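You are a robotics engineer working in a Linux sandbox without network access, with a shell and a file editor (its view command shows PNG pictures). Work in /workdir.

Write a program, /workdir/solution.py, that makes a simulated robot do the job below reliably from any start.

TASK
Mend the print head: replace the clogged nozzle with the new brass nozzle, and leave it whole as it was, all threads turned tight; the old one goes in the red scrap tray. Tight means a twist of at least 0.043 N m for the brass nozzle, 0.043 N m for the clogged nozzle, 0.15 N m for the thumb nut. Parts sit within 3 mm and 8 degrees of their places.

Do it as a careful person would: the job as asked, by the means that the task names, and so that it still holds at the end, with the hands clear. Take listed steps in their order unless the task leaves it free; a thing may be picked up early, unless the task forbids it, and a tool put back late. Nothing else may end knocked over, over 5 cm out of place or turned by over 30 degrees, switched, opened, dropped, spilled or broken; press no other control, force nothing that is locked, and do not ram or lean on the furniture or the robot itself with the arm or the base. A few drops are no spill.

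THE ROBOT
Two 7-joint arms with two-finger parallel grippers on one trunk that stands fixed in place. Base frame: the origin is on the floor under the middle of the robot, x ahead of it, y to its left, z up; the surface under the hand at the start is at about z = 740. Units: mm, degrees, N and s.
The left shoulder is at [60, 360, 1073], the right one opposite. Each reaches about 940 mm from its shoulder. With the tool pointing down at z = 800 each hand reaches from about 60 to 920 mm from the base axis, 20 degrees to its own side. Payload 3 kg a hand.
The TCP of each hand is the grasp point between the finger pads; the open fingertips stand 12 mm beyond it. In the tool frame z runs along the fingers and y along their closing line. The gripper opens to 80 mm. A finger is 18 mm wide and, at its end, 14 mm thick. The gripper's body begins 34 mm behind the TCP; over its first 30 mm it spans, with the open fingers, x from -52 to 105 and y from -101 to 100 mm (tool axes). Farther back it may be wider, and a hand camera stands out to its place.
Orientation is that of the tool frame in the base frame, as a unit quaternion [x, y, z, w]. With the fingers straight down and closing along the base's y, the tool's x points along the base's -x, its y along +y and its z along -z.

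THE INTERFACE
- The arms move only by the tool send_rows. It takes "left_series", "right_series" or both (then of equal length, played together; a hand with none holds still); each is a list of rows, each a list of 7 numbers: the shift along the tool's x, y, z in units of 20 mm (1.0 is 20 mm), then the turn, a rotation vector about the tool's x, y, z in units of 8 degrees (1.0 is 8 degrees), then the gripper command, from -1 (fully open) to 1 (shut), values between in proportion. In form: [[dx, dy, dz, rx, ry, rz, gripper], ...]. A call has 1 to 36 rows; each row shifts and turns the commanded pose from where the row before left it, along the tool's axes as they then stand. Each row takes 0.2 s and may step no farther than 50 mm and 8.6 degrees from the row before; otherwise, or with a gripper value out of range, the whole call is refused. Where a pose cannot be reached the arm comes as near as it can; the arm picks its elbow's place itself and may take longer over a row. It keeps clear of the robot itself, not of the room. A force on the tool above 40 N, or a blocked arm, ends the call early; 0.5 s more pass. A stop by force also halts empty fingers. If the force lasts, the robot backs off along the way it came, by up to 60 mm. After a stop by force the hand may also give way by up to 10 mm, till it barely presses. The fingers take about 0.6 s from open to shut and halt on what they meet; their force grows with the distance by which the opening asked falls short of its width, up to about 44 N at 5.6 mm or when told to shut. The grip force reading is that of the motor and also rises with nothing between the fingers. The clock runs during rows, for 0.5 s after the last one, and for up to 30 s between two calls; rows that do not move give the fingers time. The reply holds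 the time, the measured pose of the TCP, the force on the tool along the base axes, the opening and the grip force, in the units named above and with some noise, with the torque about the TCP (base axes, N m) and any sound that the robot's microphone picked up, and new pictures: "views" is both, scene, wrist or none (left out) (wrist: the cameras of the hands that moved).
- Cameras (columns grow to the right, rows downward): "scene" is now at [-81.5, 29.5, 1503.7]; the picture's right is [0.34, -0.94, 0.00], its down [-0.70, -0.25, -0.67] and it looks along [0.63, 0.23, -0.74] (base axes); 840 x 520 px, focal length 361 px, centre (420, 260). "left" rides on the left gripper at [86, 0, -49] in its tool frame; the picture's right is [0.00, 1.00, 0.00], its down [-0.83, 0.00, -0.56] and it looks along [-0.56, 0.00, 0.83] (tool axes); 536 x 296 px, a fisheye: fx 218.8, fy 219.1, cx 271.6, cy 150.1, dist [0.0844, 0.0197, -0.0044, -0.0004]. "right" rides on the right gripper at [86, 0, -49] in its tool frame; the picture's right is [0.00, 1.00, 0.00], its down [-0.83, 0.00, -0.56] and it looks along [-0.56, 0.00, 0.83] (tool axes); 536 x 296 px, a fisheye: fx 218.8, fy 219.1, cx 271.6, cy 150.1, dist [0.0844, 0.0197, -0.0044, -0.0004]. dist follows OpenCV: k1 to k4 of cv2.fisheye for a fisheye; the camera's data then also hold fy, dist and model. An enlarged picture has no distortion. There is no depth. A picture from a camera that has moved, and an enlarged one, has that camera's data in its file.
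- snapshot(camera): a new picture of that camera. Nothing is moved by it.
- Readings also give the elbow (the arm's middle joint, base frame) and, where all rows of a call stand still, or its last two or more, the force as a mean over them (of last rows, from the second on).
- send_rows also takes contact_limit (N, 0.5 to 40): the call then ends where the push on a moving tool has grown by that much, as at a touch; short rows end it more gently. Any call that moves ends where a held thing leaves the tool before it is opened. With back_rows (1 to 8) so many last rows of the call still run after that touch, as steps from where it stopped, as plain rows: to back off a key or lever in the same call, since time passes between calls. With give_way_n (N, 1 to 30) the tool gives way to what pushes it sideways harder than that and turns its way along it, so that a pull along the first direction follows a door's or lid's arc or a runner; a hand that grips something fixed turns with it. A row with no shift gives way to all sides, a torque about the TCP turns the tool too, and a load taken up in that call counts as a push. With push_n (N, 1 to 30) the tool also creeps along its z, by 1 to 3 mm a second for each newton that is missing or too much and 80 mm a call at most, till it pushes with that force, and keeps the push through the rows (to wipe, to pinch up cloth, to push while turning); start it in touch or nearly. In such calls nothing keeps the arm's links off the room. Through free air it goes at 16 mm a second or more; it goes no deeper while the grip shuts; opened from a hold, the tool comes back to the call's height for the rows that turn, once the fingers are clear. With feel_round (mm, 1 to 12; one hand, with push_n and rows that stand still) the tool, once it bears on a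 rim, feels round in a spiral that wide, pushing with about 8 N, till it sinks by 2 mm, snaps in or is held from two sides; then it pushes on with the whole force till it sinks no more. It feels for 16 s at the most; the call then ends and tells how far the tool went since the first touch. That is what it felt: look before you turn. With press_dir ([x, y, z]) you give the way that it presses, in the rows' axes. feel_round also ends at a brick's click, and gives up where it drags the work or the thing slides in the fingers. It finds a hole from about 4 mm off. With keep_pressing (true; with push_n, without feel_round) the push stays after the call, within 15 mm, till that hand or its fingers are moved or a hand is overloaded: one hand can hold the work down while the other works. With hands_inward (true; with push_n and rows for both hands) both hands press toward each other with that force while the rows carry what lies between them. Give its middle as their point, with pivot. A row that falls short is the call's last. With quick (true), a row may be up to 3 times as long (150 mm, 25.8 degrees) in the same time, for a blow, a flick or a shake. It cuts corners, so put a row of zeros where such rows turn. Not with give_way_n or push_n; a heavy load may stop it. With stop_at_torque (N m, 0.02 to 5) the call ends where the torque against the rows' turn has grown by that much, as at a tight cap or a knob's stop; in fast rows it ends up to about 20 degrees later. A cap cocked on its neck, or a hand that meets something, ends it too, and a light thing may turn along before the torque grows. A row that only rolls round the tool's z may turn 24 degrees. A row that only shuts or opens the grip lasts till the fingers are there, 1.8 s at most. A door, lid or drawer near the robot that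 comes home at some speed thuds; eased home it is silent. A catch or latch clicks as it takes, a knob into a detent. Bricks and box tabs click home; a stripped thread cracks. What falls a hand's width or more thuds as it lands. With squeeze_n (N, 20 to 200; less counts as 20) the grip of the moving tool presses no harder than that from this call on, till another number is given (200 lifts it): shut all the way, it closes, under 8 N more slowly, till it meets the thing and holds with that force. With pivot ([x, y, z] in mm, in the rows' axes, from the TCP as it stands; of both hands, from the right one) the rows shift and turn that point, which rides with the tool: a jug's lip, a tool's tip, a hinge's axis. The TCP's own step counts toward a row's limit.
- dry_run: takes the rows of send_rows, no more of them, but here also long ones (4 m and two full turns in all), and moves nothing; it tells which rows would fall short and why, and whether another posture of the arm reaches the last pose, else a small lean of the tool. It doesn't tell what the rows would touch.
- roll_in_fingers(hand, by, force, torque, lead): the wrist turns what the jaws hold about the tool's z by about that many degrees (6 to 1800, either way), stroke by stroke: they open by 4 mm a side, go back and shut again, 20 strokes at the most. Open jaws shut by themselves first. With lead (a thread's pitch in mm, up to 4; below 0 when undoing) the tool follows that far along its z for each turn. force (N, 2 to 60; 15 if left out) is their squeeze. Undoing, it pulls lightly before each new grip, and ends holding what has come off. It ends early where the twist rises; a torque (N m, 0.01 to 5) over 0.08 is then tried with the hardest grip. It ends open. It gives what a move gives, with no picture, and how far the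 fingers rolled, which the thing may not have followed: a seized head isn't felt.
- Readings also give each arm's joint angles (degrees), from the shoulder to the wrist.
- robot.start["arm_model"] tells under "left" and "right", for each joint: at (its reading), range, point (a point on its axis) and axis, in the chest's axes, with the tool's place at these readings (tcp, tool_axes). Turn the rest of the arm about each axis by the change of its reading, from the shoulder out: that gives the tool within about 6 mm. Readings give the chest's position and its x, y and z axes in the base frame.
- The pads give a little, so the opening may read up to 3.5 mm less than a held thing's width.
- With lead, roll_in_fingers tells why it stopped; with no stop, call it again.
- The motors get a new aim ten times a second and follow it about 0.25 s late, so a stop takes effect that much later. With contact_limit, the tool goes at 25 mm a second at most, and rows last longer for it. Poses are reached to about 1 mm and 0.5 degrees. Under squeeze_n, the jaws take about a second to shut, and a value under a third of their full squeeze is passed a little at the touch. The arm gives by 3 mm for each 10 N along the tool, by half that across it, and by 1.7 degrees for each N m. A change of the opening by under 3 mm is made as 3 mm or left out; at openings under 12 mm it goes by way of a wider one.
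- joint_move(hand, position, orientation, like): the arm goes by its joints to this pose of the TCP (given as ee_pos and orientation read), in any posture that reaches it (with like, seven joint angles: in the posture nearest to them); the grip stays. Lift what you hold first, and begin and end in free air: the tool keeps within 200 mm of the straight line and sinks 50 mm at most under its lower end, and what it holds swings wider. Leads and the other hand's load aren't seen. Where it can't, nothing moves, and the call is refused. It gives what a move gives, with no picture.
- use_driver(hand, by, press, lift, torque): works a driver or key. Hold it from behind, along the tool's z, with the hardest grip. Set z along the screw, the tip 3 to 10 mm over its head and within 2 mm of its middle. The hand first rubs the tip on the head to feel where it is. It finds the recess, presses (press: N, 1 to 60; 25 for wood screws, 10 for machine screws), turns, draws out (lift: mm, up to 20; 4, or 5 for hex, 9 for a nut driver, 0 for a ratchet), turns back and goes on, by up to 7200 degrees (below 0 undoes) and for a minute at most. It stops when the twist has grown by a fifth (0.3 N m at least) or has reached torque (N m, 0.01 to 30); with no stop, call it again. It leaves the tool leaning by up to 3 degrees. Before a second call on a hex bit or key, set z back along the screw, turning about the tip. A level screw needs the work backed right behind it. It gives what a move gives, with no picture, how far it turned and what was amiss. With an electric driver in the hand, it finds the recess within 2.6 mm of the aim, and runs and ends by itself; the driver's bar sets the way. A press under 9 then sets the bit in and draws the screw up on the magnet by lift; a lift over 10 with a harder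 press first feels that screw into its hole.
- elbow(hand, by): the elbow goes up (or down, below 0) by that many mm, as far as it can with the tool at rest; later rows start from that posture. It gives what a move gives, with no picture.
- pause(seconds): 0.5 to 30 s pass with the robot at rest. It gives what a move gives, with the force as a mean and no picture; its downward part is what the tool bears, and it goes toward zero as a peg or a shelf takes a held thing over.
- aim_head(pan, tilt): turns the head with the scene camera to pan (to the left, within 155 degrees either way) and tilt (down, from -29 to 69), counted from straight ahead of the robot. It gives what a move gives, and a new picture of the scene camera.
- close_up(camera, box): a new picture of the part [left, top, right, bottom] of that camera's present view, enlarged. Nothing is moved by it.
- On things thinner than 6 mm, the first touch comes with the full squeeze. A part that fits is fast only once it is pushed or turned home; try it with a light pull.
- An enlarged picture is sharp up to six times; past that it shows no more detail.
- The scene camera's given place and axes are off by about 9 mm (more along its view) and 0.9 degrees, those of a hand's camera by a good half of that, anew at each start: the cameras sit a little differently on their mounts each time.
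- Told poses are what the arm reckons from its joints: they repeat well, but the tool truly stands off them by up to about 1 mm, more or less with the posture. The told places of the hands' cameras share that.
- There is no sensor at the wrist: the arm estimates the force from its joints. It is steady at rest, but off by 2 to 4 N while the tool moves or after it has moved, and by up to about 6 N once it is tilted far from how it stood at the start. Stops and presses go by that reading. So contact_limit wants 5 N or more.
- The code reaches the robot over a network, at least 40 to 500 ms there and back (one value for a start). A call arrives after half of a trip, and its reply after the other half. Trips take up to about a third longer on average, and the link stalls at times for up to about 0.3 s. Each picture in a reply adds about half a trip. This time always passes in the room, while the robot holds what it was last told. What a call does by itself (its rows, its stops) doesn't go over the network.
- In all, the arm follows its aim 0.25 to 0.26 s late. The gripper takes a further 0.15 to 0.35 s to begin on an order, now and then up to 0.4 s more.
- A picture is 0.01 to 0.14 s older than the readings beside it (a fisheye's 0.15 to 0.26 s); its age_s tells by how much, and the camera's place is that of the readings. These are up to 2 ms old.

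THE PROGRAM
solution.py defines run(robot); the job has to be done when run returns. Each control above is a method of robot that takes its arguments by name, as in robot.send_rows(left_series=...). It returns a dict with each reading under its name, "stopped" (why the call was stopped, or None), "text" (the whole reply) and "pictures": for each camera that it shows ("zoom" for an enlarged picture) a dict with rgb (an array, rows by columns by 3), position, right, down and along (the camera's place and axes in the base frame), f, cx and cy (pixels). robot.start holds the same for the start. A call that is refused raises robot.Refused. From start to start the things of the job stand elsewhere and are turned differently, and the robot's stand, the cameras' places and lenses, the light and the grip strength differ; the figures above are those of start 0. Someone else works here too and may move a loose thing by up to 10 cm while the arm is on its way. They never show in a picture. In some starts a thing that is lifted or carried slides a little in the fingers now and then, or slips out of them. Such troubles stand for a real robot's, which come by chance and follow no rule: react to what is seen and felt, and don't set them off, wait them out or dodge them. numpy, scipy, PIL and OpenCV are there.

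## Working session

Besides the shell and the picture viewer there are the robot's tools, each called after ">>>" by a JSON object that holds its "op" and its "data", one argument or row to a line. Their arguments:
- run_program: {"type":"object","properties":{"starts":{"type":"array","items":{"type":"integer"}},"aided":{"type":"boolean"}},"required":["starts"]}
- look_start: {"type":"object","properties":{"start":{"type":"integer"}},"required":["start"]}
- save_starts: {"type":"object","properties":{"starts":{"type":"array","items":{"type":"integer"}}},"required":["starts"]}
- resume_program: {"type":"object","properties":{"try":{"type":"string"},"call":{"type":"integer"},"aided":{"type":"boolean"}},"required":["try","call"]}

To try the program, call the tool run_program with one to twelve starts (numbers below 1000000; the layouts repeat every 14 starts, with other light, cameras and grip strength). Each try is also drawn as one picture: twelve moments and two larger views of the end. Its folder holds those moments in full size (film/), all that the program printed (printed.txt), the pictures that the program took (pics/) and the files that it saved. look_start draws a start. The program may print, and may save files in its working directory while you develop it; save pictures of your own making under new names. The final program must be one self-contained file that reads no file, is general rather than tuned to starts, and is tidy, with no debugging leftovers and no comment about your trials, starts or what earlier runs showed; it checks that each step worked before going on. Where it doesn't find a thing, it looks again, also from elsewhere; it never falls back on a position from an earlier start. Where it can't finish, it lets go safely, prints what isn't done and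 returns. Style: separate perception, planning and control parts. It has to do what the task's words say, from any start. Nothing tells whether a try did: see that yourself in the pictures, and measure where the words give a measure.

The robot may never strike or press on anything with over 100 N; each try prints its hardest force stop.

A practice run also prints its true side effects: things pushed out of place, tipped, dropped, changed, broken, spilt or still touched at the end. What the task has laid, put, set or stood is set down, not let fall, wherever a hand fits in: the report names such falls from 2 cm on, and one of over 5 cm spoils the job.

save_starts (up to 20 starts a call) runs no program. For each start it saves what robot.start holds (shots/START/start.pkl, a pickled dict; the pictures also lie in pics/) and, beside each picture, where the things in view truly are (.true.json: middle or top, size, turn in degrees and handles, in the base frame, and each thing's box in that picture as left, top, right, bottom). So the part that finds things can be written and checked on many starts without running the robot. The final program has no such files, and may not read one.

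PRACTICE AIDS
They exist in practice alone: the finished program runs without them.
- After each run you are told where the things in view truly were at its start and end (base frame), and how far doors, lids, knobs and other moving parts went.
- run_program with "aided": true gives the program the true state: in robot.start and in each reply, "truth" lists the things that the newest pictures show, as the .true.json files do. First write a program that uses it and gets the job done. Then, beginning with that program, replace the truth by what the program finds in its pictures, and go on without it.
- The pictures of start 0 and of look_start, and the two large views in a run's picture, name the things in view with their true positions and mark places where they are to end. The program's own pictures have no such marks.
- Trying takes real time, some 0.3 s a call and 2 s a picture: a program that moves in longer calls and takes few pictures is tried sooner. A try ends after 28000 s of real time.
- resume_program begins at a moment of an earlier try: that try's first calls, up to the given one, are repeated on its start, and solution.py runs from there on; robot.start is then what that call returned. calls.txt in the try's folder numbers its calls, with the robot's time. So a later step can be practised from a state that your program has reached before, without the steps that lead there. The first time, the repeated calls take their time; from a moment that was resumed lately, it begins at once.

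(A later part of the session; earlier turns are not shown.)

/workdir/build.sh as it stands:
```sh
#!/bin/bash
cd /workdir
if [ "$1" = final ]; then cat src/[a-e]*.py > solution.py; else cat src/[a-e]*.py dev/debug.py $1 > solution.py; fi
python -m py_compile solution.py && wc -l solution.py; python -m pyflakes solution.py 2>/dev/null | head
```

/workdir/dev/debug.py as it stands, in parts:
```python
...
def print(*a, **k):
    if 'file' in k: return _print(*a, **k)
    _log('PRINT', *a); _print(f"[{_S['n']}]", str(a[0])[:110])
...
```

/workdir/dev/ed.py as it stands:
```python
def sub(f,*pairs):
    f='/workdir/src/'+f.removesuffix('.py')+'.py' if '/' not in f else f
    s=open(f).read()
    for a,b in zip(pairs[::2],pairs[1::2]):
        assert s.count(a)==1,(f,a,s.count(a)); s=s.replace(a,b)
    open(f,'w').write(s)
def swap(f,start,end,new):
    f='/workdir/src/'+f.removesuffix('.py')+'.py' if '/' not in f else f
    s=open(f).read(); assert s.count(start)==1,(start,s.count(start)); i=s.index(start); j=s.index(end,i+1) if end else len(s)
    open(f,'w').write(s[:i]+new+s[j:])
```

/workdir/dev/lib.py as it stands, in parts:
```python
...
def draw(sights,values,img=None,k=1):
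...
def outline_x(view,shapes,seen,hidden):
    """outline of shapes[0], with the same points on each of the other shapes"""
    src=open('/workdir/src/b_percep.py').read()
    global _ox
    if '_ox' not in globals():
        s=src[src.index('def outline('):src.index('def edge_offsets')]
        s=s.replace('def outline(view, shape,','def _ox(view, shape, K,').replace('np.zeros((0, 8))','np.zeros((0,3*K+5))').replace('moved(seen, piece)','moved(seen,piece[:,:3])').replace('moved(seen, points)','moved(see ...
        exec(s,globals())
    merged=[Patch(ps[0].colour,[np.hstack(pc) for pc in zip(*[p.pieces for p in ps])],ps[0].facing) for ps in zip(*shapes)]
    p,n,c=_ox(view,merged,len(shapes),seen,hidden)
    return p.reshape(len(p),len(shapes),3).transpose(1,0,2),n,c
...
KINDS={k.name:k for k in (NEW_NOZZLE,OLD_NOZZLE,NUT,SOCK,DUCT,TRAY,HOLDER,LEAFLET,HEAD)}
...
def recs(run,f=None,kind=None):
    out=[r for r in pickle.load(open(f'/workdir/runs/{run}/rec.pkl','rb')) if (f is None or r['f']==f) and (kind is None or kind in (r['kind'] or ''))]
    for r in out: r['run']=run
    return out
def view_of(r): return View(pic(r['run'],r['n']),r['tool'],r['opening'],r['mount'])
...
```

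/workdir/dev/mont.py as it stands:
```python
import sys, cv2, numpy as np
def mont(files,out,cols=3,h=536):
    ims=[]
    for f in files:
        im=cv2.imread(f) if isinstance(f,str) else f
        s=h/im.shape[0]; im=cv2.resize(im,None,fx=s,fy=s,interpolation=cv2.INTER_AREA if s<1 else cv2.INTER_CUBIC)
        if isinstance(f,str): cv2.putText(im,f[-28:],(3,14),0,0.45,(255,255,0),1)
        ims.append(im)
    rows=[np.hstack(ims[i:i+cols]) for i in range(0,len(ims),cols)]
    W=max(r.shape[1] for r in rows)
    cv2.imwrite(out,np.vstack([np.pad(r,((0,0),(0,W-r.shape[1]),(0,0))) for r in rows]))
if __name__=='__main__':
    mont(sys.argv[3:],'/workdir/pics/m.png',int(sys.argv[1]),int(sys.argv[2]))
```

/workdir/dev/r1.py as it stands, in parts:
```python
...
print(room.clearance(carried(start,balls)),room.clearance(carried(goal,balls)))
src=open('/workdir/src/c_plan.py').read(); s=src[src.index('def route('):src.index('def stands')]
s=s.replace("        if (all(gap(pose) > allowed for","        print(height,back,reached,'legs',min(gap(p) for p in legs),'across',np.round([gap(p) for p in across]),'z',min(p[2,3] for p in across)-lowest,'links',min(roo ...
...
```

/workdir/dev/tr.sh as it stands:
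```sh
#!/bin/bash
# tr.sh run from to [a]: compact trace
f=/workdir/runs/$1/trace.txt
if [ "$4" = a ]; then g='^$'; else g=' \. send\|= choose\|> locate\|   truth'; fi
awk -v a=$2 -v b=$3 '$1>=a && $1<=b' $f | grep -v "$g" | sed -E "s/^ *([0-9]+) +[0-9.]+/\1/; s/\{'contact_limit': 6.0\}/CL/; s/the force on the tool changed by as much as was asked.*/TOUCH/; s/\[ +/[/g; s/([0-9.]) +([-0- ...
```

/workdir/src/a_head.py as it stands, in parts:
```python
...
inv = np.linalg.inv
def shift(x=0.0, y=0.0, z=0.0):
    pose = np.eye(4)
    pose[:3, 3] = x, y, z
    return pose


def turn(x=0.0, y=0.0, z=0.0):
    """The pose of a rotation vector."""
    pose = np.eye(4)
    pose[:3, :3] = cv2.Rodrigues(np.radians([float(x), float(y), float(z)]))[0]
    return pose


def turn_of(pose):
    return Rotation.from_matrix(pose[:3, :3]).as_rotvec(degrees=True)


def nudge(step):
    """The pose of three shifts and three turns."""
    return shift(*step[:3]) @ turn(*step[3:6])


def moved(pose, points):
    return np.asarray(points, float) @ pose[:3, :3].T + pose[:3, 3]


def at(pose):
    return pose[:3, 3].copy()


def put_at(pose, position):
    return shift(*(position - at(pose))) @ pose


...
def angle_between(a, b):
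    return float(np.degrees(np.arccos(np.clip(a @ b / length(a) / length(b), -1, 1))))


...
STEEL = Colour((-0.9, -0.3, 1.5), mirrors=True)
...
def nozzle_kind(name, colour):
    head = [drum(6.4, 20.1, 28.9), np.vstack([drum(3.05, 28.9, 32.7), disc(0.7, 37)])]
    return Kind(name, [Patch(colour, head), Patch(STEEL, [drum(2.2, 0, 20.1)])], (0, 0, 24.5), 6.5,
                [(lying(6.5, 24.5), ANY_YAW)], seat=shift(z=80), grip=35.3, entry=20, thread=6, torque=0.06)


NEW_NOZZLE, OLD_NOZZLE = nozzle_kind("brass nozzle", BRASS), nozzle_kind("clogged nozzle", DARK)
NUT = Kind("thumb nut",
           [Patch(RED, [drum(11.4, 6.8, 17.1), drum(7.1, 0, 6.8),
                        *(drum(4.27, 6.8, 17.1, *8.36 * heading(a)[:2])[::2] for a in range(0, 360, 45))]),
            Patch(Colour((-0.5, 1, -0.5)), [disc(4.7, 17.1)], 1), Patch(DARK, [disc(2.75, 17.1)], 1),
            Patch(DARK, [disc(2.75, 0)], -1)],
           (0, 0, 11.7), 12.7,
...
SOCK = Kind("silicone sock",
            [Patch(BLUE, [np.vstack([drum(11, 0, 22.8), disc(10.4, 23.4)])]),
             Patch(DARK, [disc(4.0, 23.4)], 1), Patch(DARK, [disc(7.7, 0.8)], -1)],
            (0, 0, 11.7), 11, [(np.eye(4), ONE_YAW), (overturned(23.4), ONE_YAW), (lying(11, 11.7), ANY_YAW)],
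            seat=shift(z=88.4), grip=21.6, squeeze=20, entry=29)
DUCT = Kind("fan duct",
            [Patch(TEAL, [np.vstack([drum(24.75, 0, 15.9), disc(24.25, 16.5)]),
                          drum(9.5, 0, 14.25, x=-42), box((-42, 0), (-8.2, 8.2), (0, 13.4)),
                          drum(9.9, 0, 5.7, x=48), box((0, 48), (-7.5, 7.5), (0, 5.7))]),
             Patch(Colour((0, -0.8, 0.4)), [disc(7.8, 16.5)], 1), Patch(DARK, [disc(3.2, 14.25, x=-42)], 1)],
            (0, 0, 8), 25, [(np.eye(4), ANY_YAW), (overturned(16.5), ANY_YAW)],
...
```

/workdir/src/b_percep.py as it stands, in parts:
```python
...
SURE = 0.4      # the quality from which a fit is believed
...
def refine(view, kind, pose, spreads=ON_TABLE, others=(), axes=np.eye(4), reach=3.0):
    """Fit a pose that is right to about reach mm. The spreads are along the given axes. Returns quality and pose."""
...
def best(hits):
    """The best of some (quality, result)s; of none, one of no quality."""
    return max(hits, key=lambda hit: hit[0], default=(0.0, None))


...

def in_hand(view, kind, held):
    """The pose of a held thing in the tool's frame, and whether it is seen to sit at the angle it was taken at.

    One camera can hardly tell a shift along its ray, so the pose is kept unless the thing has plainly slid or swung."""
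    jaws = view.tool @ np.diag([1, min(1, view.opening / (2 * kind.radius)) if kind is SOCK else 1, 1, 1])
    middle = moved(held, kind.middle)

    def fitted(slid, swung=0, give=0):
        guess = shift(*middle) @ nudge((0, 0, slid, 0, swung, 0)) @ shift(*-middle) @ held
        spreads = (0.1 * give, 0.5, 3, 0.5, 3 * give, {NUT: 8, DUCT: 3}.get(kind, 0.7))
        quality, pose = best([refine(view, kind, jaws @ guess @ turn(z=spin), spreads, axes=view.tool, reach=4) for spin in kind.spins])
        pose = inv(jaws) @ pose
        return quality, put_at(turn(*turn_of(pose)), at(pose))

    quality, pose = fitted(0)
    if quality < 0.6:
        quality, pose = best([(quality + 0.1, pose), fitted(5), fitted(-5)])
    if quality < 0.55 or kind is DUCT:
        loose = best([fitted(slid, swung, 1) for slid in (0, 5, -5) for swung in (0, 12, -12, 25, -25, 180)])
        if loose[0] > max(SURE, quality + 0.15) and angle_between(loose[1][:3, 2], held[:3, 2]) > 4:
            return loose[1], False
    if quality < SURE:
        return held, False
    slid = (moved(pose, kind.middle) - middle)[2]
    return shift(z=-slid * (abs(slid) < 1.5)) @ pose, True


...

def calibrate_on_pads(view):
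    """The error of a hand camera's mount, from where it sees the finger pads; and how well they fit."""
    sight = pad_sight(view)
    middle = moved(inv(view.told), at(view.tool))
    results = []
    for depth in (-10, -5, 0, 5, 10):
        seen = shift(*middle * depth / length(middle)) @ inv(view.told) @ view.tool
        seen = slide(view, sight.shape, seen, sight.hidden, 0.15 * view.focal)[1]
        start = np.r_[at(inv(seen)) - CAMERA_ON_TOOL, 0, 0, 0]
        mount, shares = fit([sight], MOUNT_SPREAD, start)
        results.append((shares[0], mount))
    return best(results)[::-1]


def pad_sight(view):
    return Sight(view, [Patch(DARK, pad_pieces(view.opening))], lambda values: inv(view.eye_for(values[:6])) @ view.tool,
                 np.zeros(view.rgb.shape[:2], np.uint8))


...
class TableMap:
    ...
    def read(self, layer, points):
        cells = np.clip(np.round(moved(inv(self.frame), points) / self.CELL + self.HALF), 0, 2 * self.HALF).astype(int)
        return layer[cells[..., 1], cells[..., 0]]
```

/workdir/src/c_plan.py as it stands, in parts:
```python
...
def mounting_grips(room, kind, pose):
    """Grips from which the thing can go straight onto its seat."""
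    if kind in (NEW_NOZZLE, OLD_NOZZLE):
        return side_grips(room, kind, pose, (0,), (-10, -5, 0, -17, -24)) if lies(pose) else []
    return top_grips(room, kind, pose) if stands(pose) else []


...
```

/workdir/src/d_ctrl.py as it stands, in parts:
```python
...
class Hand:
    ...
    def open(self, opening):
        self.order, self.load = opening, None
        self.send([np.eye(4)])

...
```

View /workdir/pics/m.png

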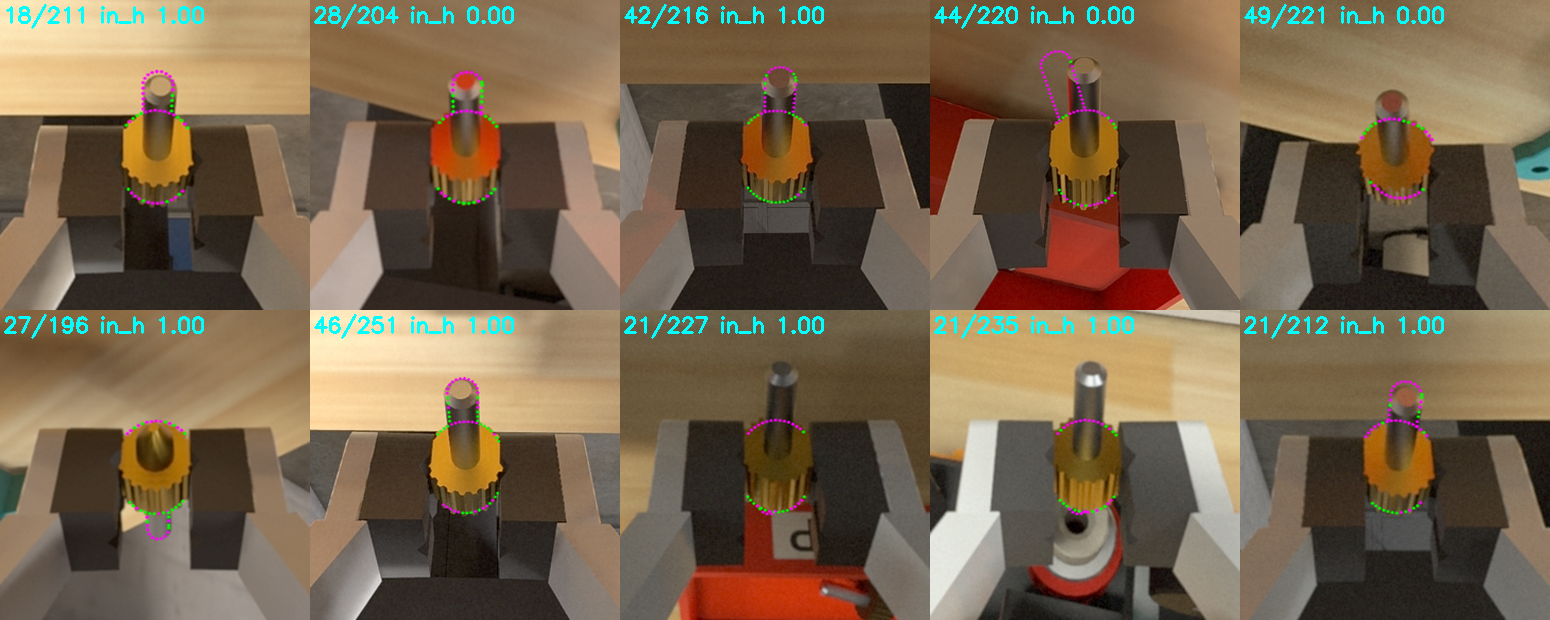

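```bash
cd /workdir && cat > /tmp/e.py <<'EOF'
exec(open('/workdir/dev/ed.py').read())
swap('b_percep','def in_hand(','def calibrate_on_pads(','''def without_steel(kind):
    return replace(kind, shape=[patch for patch in kind.shape if patch.colour is not STEEL])


def in_hand(view, kind, held):
    """The pose of a held thing in the tool's frame, and whether it is seen to sit at the angle it was taken at.

    One camera can hardly tell a shift along its ray, so the pose is kept unless the thing has plainly slid or swung.
    A nozzle's shank may blend in with what is behind it; it only serves to tell which way round the nozzle is."""
    jaws = view.tool @ np.diag([1, min(1, view.opening / (2 * kind.radius)) if kind is SOCK else 1, 1, 1])
    middle = moved(held, kind.middle)

    def fitted(look, slides=(0, 5, -5), swings=(0,), give=0):
        spreads = (0.1 * give, 0.5, 3, 0.5, 3 * give, {NUT: 8, DUCT: 3}.get(kind, 0.7))
        guesses = [shift(*middle) @ nudge((0, 0, slid, 0, swung, 0)) @ shift(*-middle) @ held @ turn(z=spin)
                   for slid, swung, spin in itertools.product(slides, swings, kind.spins)]
        quality, pose = best(refine(view, look, jaws @ guess, spreads, axes=view.tool, reach=4) for guess in guesses)
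        pose = inv(jaws) @ pose
        return quality, put_at(turn(*turn_of(pose)), at(pose))

    quality, pose = fitted(without_steel(kind), (0,))
    if quality < 0.6:
        quality, pose = best([(quality + 0.1, pose), fitted(without_steel(kind), (5, -5))])
    rival, bar = best([]), quality + 0.15
    if kind in NOZZLES:
        rival, bar = fitted(kind, swings=(180,)), fitted(kind)[0]
    elif quality < 0.55 or kind is DUCT:
        rival = fitted(kind, swings=(0, 12, -12, 25, -25, 180), give=1)
    if rival[0] > max(SURE, bar) and angle_between(rival[1][:3, 2], held[:3, 2]) > 4:
        return rival[1], False
    if quality < SURE:
        return held, False
    slid = (moved(pose, kind.middle) - middle)[2]
    return shift(z=-slid * (abs(slid) < 1.5)) @ pose, True


def on_seat(view, kind, seat):
    """How far above its seat a part is, and the quality. A nozzle's steel shank is out of sight there."""
    spreads = (0.4, 0.4, 3, 0.4, 0.4, 15 * (kind is NUT) + 0.5)
    quality, pose = best(refine(view, without_steel(kind), seat @ shift(z=height) @ turn(z=yaw), spreads)
                         for height in np.arange(0, kind.entry + 1, 3) for yaw in kind.spins)
    return (inv(seat) @ pose)[2, 3], quality


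''')
sub('a_head','NEW_NOZZLE, OLD_NOZZLE = nozzle_kind(','NOZZLES = NEW_NOZZLE, OLD_NOZZLE = nozzle_kind(')
import re
s=open('/workdir/src/c_plan.py').read().replace('kind in (NEW_NOZZLE, OLD_NOZZLE)','kind in NOZZLES'); open('/workdir/src/c_plan.py','w').write(s)
EOF
cat dev/ed.py; python /tmp/e.py; cat > dev/ih3.py <<'EOF'
exec(open('/workdir/dev/lib.py').read())
runs=sorted(os.path.basename(r) for r in glob.glob('/workdir/runs/02[36]_*')+glob.glob('/workdir/runs/031_*'))
for run in runs:
    try: rs=recs(run,'in_hand')
    except Exception: continue
    for r in rs:
        v=view_of(r); k=KINDS[r['kind']]; held=r['arg'][0]
        p,firm=in_hand(v,k,held)
        a=angle_between(p[:3,2],held[:3,2])
        if not firm or firm!=r['res'][1] or a>3: print(run[4:],r['n'],r['kind'],firm,r['res'][1],f'{a:.0f}')
EOF
python dev/ih3.py; ./build.sh
```

```text
def sub(f,*pairs):
    f='/workdir/src/'+f.removesuffix('.py')+'.py' if '/' not in f else f
    s=open(f).read()
    for a,b in zip(pairs[::2],pairs[1::2]):
        assert s.count(a)==1,(f,a,s.count(a)); s=s.replace(a,b)
    open(f,'w').write(s)
def swap(f,start,end,new):
    f='/workdir/src/'+f.removesuffix('.py')+'.py' if '/' not in f else f
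    s=open(f).read(); assert s.count(start)==1,(start,s.count(start)); i=s.index(start); j=s.index(end,i+1) if end else len(s)
    open(f,'w').write(s[:i]+new+s[j:])
start17 195 brass nozzle False False 0
start19 322 fan duct False False 4
start21 206 brass nozzle True False 0
start21 227 brass nozzle False True 180
start28 204 brass nozzle False False 0
start28 207 brass nozzle True False 0
start42 480 clogged nozzle False False 0
start42 495 clogged nozzle False False 0
start44 220 brass nozzle True False 0
start44 516 clogged nozzle False True 0
start48 488 clogged nozzle True False 0
start48 499 clogged nozzle True False 0
start48 513 clogged nozzle False True 141
start49 221 brass nozzle True False 0
start9 50 brass nozzle False False 0
start9 81 brass nozzle True False 0
1824 solution.py
```

>>> {"op": "run_program", "data": {
  "starts": [50,51,52,53,54,55,59,62],
  "aided": true
}}

```text
start 50: the program ran to its end; ended at 1113 s after 425 calls; force stops 0; side effects: none; picture: runs/032_start50/film.png
truly, at the start (base frame, mm): fan duct middle [680.0, 53.0, 846.0], turned -90.0 degrees; brass nozzle middle [597.0, -73.0, 746.0], turned 51.0 degrees; thumb nut middle [680.0, 98.0, 852.0], turned -90.0 degrees; red scrap tray top [717.0, 167.0, 744.0], turned 159.0 degrees; red scrap tray middle [717.0, 167.0, 751.0], turned 159.0 degrees
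truly, at the end (base frame, mm): fan duct middle [680.0, 53.0, 846.0], turned -90.0 degrees; brass nozzle middle [680.0, 50.0, 839.0], turned -174.0 degrees; thumb nut middle [680.0, 98.0, 852.0], turned 52.0 degrees; clogged nozzle middle [713.0, 165.0, 751.0], turned 149.0 degrees; red scrap tray top [717.0, 167.0, 744.0], turned 159.0 degrees
[425] The print head is mended.
calls 425 time 1112.6 cpu 20

start 51: the program ran to its end; ended at 1234 s after 461 calls; force stops 0; side effects: none; picture: runs/032_start51/film.png
truly, at the start (base frame, mm): fan duct middle [730.0, 53.0, 846.0], turned -90.0 degrees; silicone sock middle [730.0, 50.0, 840.0], turned -90.0 degrees; thumb nut middle [730.0, 98.0, 852.0], turned -90.0 degrees; red scrap tray top [695.0, 276.0, 744.0], turned -83.0 degrees; red scrap tray middle [695.0, 276.0, 751.0], turned -83.0 degrees
truly, at the end (base frame, mm): fan duct middle [730.0, 53.0, 846.0], turned -90.0 degrees; thumb nut middle [730.0, 98.0, 852.0], turned 78.0 degrees; clogged nozzle middle [697.0, 277.0, 751.0], turned 121.0 degrees; red scrap tray top [694.0, 276.0, 744.0], turned -83.0 degrees
[461] The print head is mended.
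calls 461 time 1234.3 cpu 70

start 52: the program ran to its end; ended at 1217 s after 455 calls; force stops 0; side effects: none; picture: runs/032_start52/film.png
truly, at the start (base frame, mm): fan duct middle [780.0, 103.0, 846.0], turned -90.0 degrees; brass nozzle middle [708.0, 26.0, 746.0], turned -45.0 degrees; thumb nut middle [780.0, 148.0, 852.0], turned -90.0 degrees; red scrap tray top [703.0, 294.0, 744.0], turned -81.0 degrees; red scrap tray middle [703.0, 294.0, 751.0], turned -81.0 degrees
truly, at the end (base frame, mm): fan duct middle [780.0, 103.0, 846.0], turned -90.0 degrees; brass nozzle middle [780.0, 100.0, 839.0], turned -139.0 degrees; thumb nut middle [780.0, 148.0, 852.0], turned 56.0 degrees; clogged nozzle middle [709.0, 293.0, 751.0], turned 121.0 degrees; red scrap tray top [703.0, 294.0, 744.0], turned -81.0 degrees
[455] The print head is mended.
calls 455 time 1216.5 cpu 31

start 53: the program ran to its end; ended at 1146 s after 435 calls; force stops 0; side effects: none; picture: runs/032_start53/film.png
truly, at the start (base frame, mm): fan duct middle [549.0, 412.0, 846.0], turned -45.0 degrees; brass nozzle middle [526.0, 311.0, 746.0], turned -77.0 degrees; silicone sock middle [552.0, 410.0, 840.0], turned -45.0 degrees; thumb nut middle [518.0, 444.0, 852.0], turned -45.0 degrees; clogged nozzle middle [552.0, 410.0, 839.0], turned -45.0 degrees; red scrap tray top [717.0, 367.0, 744.0], turned 0.0 degrees; leaflet middle [693.0, 733.0, 873.0], turned -34.0 degrees; red scrap tray middle [717.0, 367.0, 751.0], turned 0.0 degrees
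truly, at the end (base frame, mm): fan duct middle [550.0, 412.0, 846.0], turned -45.0 degrees; brass nozzle middle [552.0, 410.0, 839.0], turned -25.0 degrees; silicone sock middle [552.0, 410.0, 840.0], turned -8.0 degrees; thumb nut middle [518.0, 444.0, 852.0], turned -54.0 degrees; clogged nozzle middle [719.0, 370.0, 751.0], turned -7.0 degrees; red scrap tray top [717.0, 367.0, 744.0], turned 0.0 degrees
[435] The print head is mended.
calls 435 time 1146.1 cpu 28

start 54: the program ran to its end; ended at 802 s after 354 calls; force stops 0; side effects: none; picture: runs/032_start54/film.png
truly, at the start (base frame, mm): fan duct middle [730.0, -47.0, 846.0], turned -90.0 degrees; brass nozzle middle [819.0, 24.0, 746.0], turned -93.0 degrees; thumb nut middle [730.0, -2.0, 852.0], turned -90.0 degrees; red scrap tray top [692.0, 146.0, 744.0], turned -67.0 degrees; red scrap tray middle [692.0, 146.0, 751.0], turned -67.0 degrees
truly, at the end (base frame, mm): fan duct middle [598.0, 3.0, 748.0], turned 179.0 degrees; brass nozzle middle [638.0, 19.0, 746.0], turned 90.0 degrees; silicone sock middle [650.0, -270.0, 752.0], turned -120.0 degrees; thumb nut middle [651.0, -169.0, 748.0], turned -72.0 degrees; red scrap tray top [693.0, 146.0, 744.0], turned -67.0 degrees
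[300] Setback: the hand meets something on its way down to the brass nozzle
[313] Setback: the hand meets something on its way down to the brass nozzle
[324] Setback: the hand meets something on its way down to the brass nozzle
[331] Setback: the hand meets something on its way down to the brass nozzle
[339] Setback: the hand meets something on its way down to the brass nozzle
[347] Setback: the hand meets something on its way down to the brass nozzle
[354] Not done: fit the brass nozzle; fit the silicone sock; fit the fan duct; fit the thumb nut; check the clogged 
calls 354 time 802.2 cpu 47

start 55: the program ran to its end; ended at 269 s after 169 calls; force stops 0; side effects: none; picture: runs/032_start55/film.png
truly, at the start (base frame, mm): fan duct middle [680.0, 3.0, 846.0], turned -90.0 degrees; brass nozzle middle [588.0, -166.0, 746.0], turned 137.0 degrees; silicone sock middle [680.0, 0.0, 840.0], turned -90.0 degrees; thumb nut middle [680.0, 48.0, 852.0], turned -90.0 degrees; red scrap tray top [629.0, 159.0, 744.0], turned 44.0 degrees; red scrap tray middle [629.0, 159.0, 751.0], turned 44.0 degrees; leaflet middle [870.0, 63.0, 873.0], turned -101.0 degrees
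truly, at the end (base frame, mm): fan duct middle [680.0, 3.0, 846.0], turned -90.0 degrees; brass nozzle middle [588.0, -166.0, 746.0], turned 137.0 degrees; silicone sock middle [680.0, 0.0, 840.0], turned -90.0 degrees; thumb nut middle [680.0, 48.0, 852.0], turned -90.0 degrees; red scrap tray top [629.0, 159.0, 744.0], turned 44.0 degrees
[38] Setback: the right camera does not make out its fingers
[62] Setback: the right camera does not make out its fingers
[85] Setback: the right camera does not make out its fingers
[113] Setback: the right camera does not make out its fingers
[141] Setback: the right camera does not make out its fingers
[166] Setback: the right camera does not make out its fingers
[169] Not done: measure the print head; find the tray and the brass nozzle; take off the thumb nut; take off the fan
calls 169 time 268.4 cpu 9

start 59: the program ran to its end; ended at 1081 s after 396 calls; force stops 0; side effects: none; picture: runs/032_start59/film.png
truly, at the start (base frame, mm): fan duct middle [730.0, 3.0, 846.0], turned -90.0 degrees; brass nozzle middle [693.0, -147.0, 746.0], turned -84.0 degrees; thumb nut middle [730.0, 48.0, 852.0], turned -90.0 degrees; red scrap tray top [751.0, 150.0, 744.0], turned -161.0 degrees; red scrap tray middle [751.0, 150.0, 751.0], turned -161.0 degrees
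truly, at the end (base frame, mm): fan duct middle [731.0, 3.0, 846.0], turned -90.0 degrees; brass nozzle middle [730.0, 0.0, 839.0], turned -78.0 degrees; thumb nut middle [730.0, 48.0, 852.0], turned 85.0 degrees; clogged nozzle middle [744.0, 145.0, 751.0], turned 119.0 degrees; red scrap tray top [751.0, 150.0, 744.0], turned -161.0 degrees
[396] The print head is mended.
calls 396 time 1080.6 cpu 30

start 62: the program ran to its end; ended at 1066 s after 413 calls; force stops 0; side effects: none; picture: runs/032_start62/film.png
truly, at the start (base frame, mm): fan duct middle [680.0, 3.0, 846.0], turned -90.0 degrees; brass nozzle middle [614.0, -118.0, 746.0], turned -22.0 degrees; thumb nut middle [680.0, 48.0, 852.0], turned -90.0 degrees; red scrap tray top [638.0, 150.0, 744.0], turned 29.0 degrees; red scrap tray middle [638.0, 150.0, 751.0], turned 29.0 degrees
truly, at the end (base frame, mm): fan duct middle [680.0, 3.0, 846.0], turned -90.0 degrees; brass nozzle middle [680.0, 0.0, 839.0], turned 163.0 degrees; thumb nut middle [680.0, 48.0, 852.0], turned 85.0 degrees; clogged nozzle middle [640.0, 147.0, 751.0], turned 60.0 degrees; red scrap tray top [638.0, 150.0, 744.0], turned 29.0 degrees
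[413] The print head is mended.
calls 413 time 1065.5 cpu 19
```

```bash
cd /workdir && W=170 dev/tr.sh 032_start55 0 62 | head -50; W=190 dev/tr.sh 032_start54 215 313
```

```text
0 > find_head
0  > park left
5  > park right
6   . elbo r 0 {'by': 300} [549.4 -170.9 1086.5] s-180 l0 w 80.2 F [-0.2 -0.8 0.8] [16 -5 5 122 0  63 21]
14  = search pic15 head 740.00 -> ((0.67 [694.8 -2.8 740.]z[0 0 100]y89) (0.18 [694.9 -2.7 740.]z[0 0 100]y-91) (0.18 [694.9 -2.7 740.]z[0 0 100]y-91) (0.02 [754. 183.5 7
14  = search pic14 leaflet 739.97 <lambda> -> ((0.80 [801.7 75.5 740.]z[0 0 100]y-12) (0.77 [800.9 75.8 740.]z[0 0 100]y-12))
14  = effort <<run_path>.Chain object at 0x7f3a9739e7b0> [2.7 -54.8 -2.3 159.1 -1.8 75.6 2.] -> 2.05
14  = effort <<run_path>.Chain object at 0x7f3a97464e10> [7.2 -55.4 -5.8 159.5 -5.2 75.5 4.9] -> 2.05
14 > measure_head
14  > calibrate right
19   = calibrate_on_pads pic20 -> ([2.9 9.6 2. -0. 0. -0.1] 0.42)
23   = calibrate_on_pads pic24 -> ([-3.2 5.4 5.7 -0.1 0. -0.] 0.33)
28   = calibrate_on_pads pic29 -> ([-8.5 1.4 9.8 -0.2 0.1 0.1] 0.33)
31   = calibrate_on_pads pic32 -> ([-2.7 5.5 5.8 -0. 0. -0.] 0.26)
38   = calibrate_on_pads pic39 -> ([-1.3 -8.2 4.5 0.1 0. 0.1] 0.32)
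38  ! calibrate Setback('the right camera does not make out its fingers')
38 ! measure_head Setback('the right camera does not make out its fingers')
38 PRINT Setback: the right camera does not make out its fingers
38 > back_off
38 > measure_head
38  > calibrate right
41   = calibrate_on_pads pic42 -> ([2.7 9.7 1.9 -0. 0. -0.1] 0.41)
44   = calibrate_on_pads pic45 -> ([4.1 10.6 0.5 -0.2 0. -0.] 0.34)
51   = calibrate_on_pads pic52 -> ([-8.2 1.8 9.7 -0.1 0.1 0.1] 0.31)
55   = calibrate_on_pads pic56 -> ([-2. 6.1 5.1 -0. 0. -0.] 0.27)
62   = calibrate_on_pads pic63 -> ([-9.4 -3.9 10.2 0. 0. 0.] 0.29)
62  ! calibrate Setback('the right camera does not make out its fingers')
62 ! measure_head Setback('the right camera does not make out its fingers')
62 PRINT Setback: the right camera does not make out its fingers
62 > back_off
62 > measure_head
62  > calibrate right
217      = calibrate_on_pads pic218 -> ([-9. -3.1 5.5 0. 0.1 0.] 0.87)
221      = search pic222 brass 740.67  -> ((0.56 [818.3 7.3 747.1]z[4 100 0]y69) (0.33 [815.6 7.1 747.2]z[18 98 0]y72) (0.24 [820.7 55.2 747.1]z[-6 -100 0]y-85))
221        located [818.3 6.3 747.2]z[4 100 0]y-90 truth [819.0, 24.0, 746.0] -93.0 90
227     = lower left [818.7 33.3 757.2]z[14 -63 -77]y-77 2 -> -0.24
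227    = descend  -> <c5.7 [818.7 33.3 757.2] s-77 l40 w33 q[14,68,9,59,43,40,88]>
229   = pick  -> True
229  = pick_anyhow  -> left
229  > put_aside left right
229   > set_down left plan
236    = in_hand pic237 brass [14. 6.4 24.6]z[-74 -26 -62]y-180 -> ([14. 6.4 24.6]z[-74 -26 -62]y-180 False)
238    = lower left [627.6 8.3 755.7]z[56 32 -77]y30 4 -> 0.96
240   = set_down  -> True
241   = search pic242 brass 740.67  -> ((0.56 [649.9 25.7 747.1]z[-84 -54 0]y-112) (0.02 [612.4 32.6 747.2]z[56 -83 0]y125) (0.01 [600.6 16.4 747.2]z[98 -18 0]y169))
241     located [649.9 25.7 747.1]z[-84 -54 0]y-112 truth [635.0, 15.0, 747.0] 120.0 90
241  > pick right brass mounting_grips
241   > descend right brass .
241    > park left
242     . elbo l 0 {'by': 300} [627.3 8.4 787.2] s30 l40 w 24.4 F [-1.8 -1. -0.1] [28 44 10 102 -76 44 -54]
254     = search pic255 brass 740.67  -> ()
254     > find brass
261      = on_seat pic262 brass [730.1 -50.3 820.7]z[0 0 100]y90 -> (-0.00 0.00)
261      > scan right brass [730.1 -50.3 795.7] 1.50
263       = search pic264 brass 740.67 <lambda> .. 2 -> ((0.93 [660.9 -48.7 747.2]z[-95 -30 0]y16) (0.41 [623.5 -78.7 747.2]z[52 85 0]y59) (0.33 [648.5 -78. 747.2]z[-50 87 0]y-61))
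263      = scan  -> True
263       located [660.9 -48.7 747.2]z[-95 -30 0]y16 truth [643.0, -54.0, 747.0] 108.0 90
263  = pick  -> False
263  > pick_anyhow brass (right left)
263   > pick right brass any_grips
263    > descend right brass .
263   = pick  -> False
263   > pick left brass any_grips
263    > descend left brass .
263   = pick  -> False
263   > pick right brass tight_grips
263    > descend right brass .
270        located [660.4 -48. 747.1]z[-95 -31 0]y6 truth [643.0, -54.0, 747.0] 108.0 90
276     = lower right [647.6 -84.3 754.3]z[0 0 -100]y-160 2 -> 0.23
276    = descend  -> <c-2.0 [647.6 -84.3 754.3] s-160 l0 w80 q[24,32,1,105,-1,43,6]>
278   = pick  -> True
278  = pick_anyhow  -> right
278  > put_aside right right
278   > set_down right plan
283    = in_hand pic284 brass [-24.9 -0.7 7.3]z[100 3   0]y-17 -> ([-24.9 -0.7 7.3]z[100 3   0]y-17 False)
285    = lower right [629.7 9.7 752.8]z[0 0 -100]y180 4 -> 1.82
287   = set_down  -> True
288   = search pic289 brass 740.67  -> ((0.50 [655.6 19.5 747.2]z[-100 -6 0]y-171) (0.11 [608.5 27.7 747.2]z[92 -40 0]y-45) (0.00 [607.2 21.6 747.2]z[99 -14 0]y-6))
288     located [655.6 19.5 747.2]z[-100 -6 0]y-171 truth [638.0, 19.0, 746.0] 90.0 90
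288  > pick right brass mounting_grips
288   > descend right brass .
295     = search pic296 brass 740.67  -> ((0.46 [656.3 20. 747.2]z[-100 -7 0]y9) (0.10 [651.3 1.6 747.2]z[-73 69 0]y135) (0.09 [610.1 29.1 747.1]z[90 -43 0]y155))
295       located [656.3 18.4 747.1]z[-100 0    0]y-178 truth [638.0, 19.0, 746.0] 90.0 90
300    = lower right [631.1 18.4 755.6]z[17 0 -98]y-180 2 -> 3.95
300   ! descend Setback('the hand meets something on its way down to the brass nozzle')
300  ! pick Setback('the hand meets something on its way down to the brass nozzle')
300 ! put_on Setback('the hand meets something on its way down to the brass nozzle')
300 PRINT Setback: the hand meets something on its way down to the brass nozzle
300 > back_off
301 > put_on brass
301  > pick right brass mounting_grips
301   > descend right brass .
306     = search pic307 brass 740.67  -> ((0.47 [655.6 18.7 747.1]z[-100 -1 0]y178) (0.09 [607.9 10.7 747.2]z[96 29 0]y-159) (0.06 [609. 28.5 747.2]z[92 -39 0]y-64))
306       located [655.6 18.7 747.1]z[-100 -1 0]y178 truth [638.0, 19.0, 746.0] 90.0 90
313    = lower right [630.4 18.5 755.6]z[17 0 -98]y-180 2 -> 4.05
313   ! descend Setback('the hand meets something on its way down to the brass nozzle')
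313  ! pick Setback('the hand meets something on its way down to the brass nozzle')
313 ! put_on Setback('the hand meets something on its way down to the brass nozzle')
313 PRINT Setback: the hand meets something on its way down to the brass nozzle
313 > back_off
```

```bash
cd /workdir && cat > dev/pads.py <<'EOF'
exec(open('/workdir/dev/lib.py').read())
ims=[]
for r in recs('032_start55','calibrate_on_pads')[:4]+recs('032_start54','calibrate_on_pads')[:2]:
    v=view_of(r); m,q=r['res']; im=draw([pad_sight(v)],m)[0]; cv2.putText(im,f"{q:.2f} {m[:3].round(1)}",(3,22),0,0.7,(255,255,0),2); ims.append(im)
mont(ims,'/workdir/pics/m.png',2,760)
EOF
python dev/pads.py
```

```text
(no output)
```

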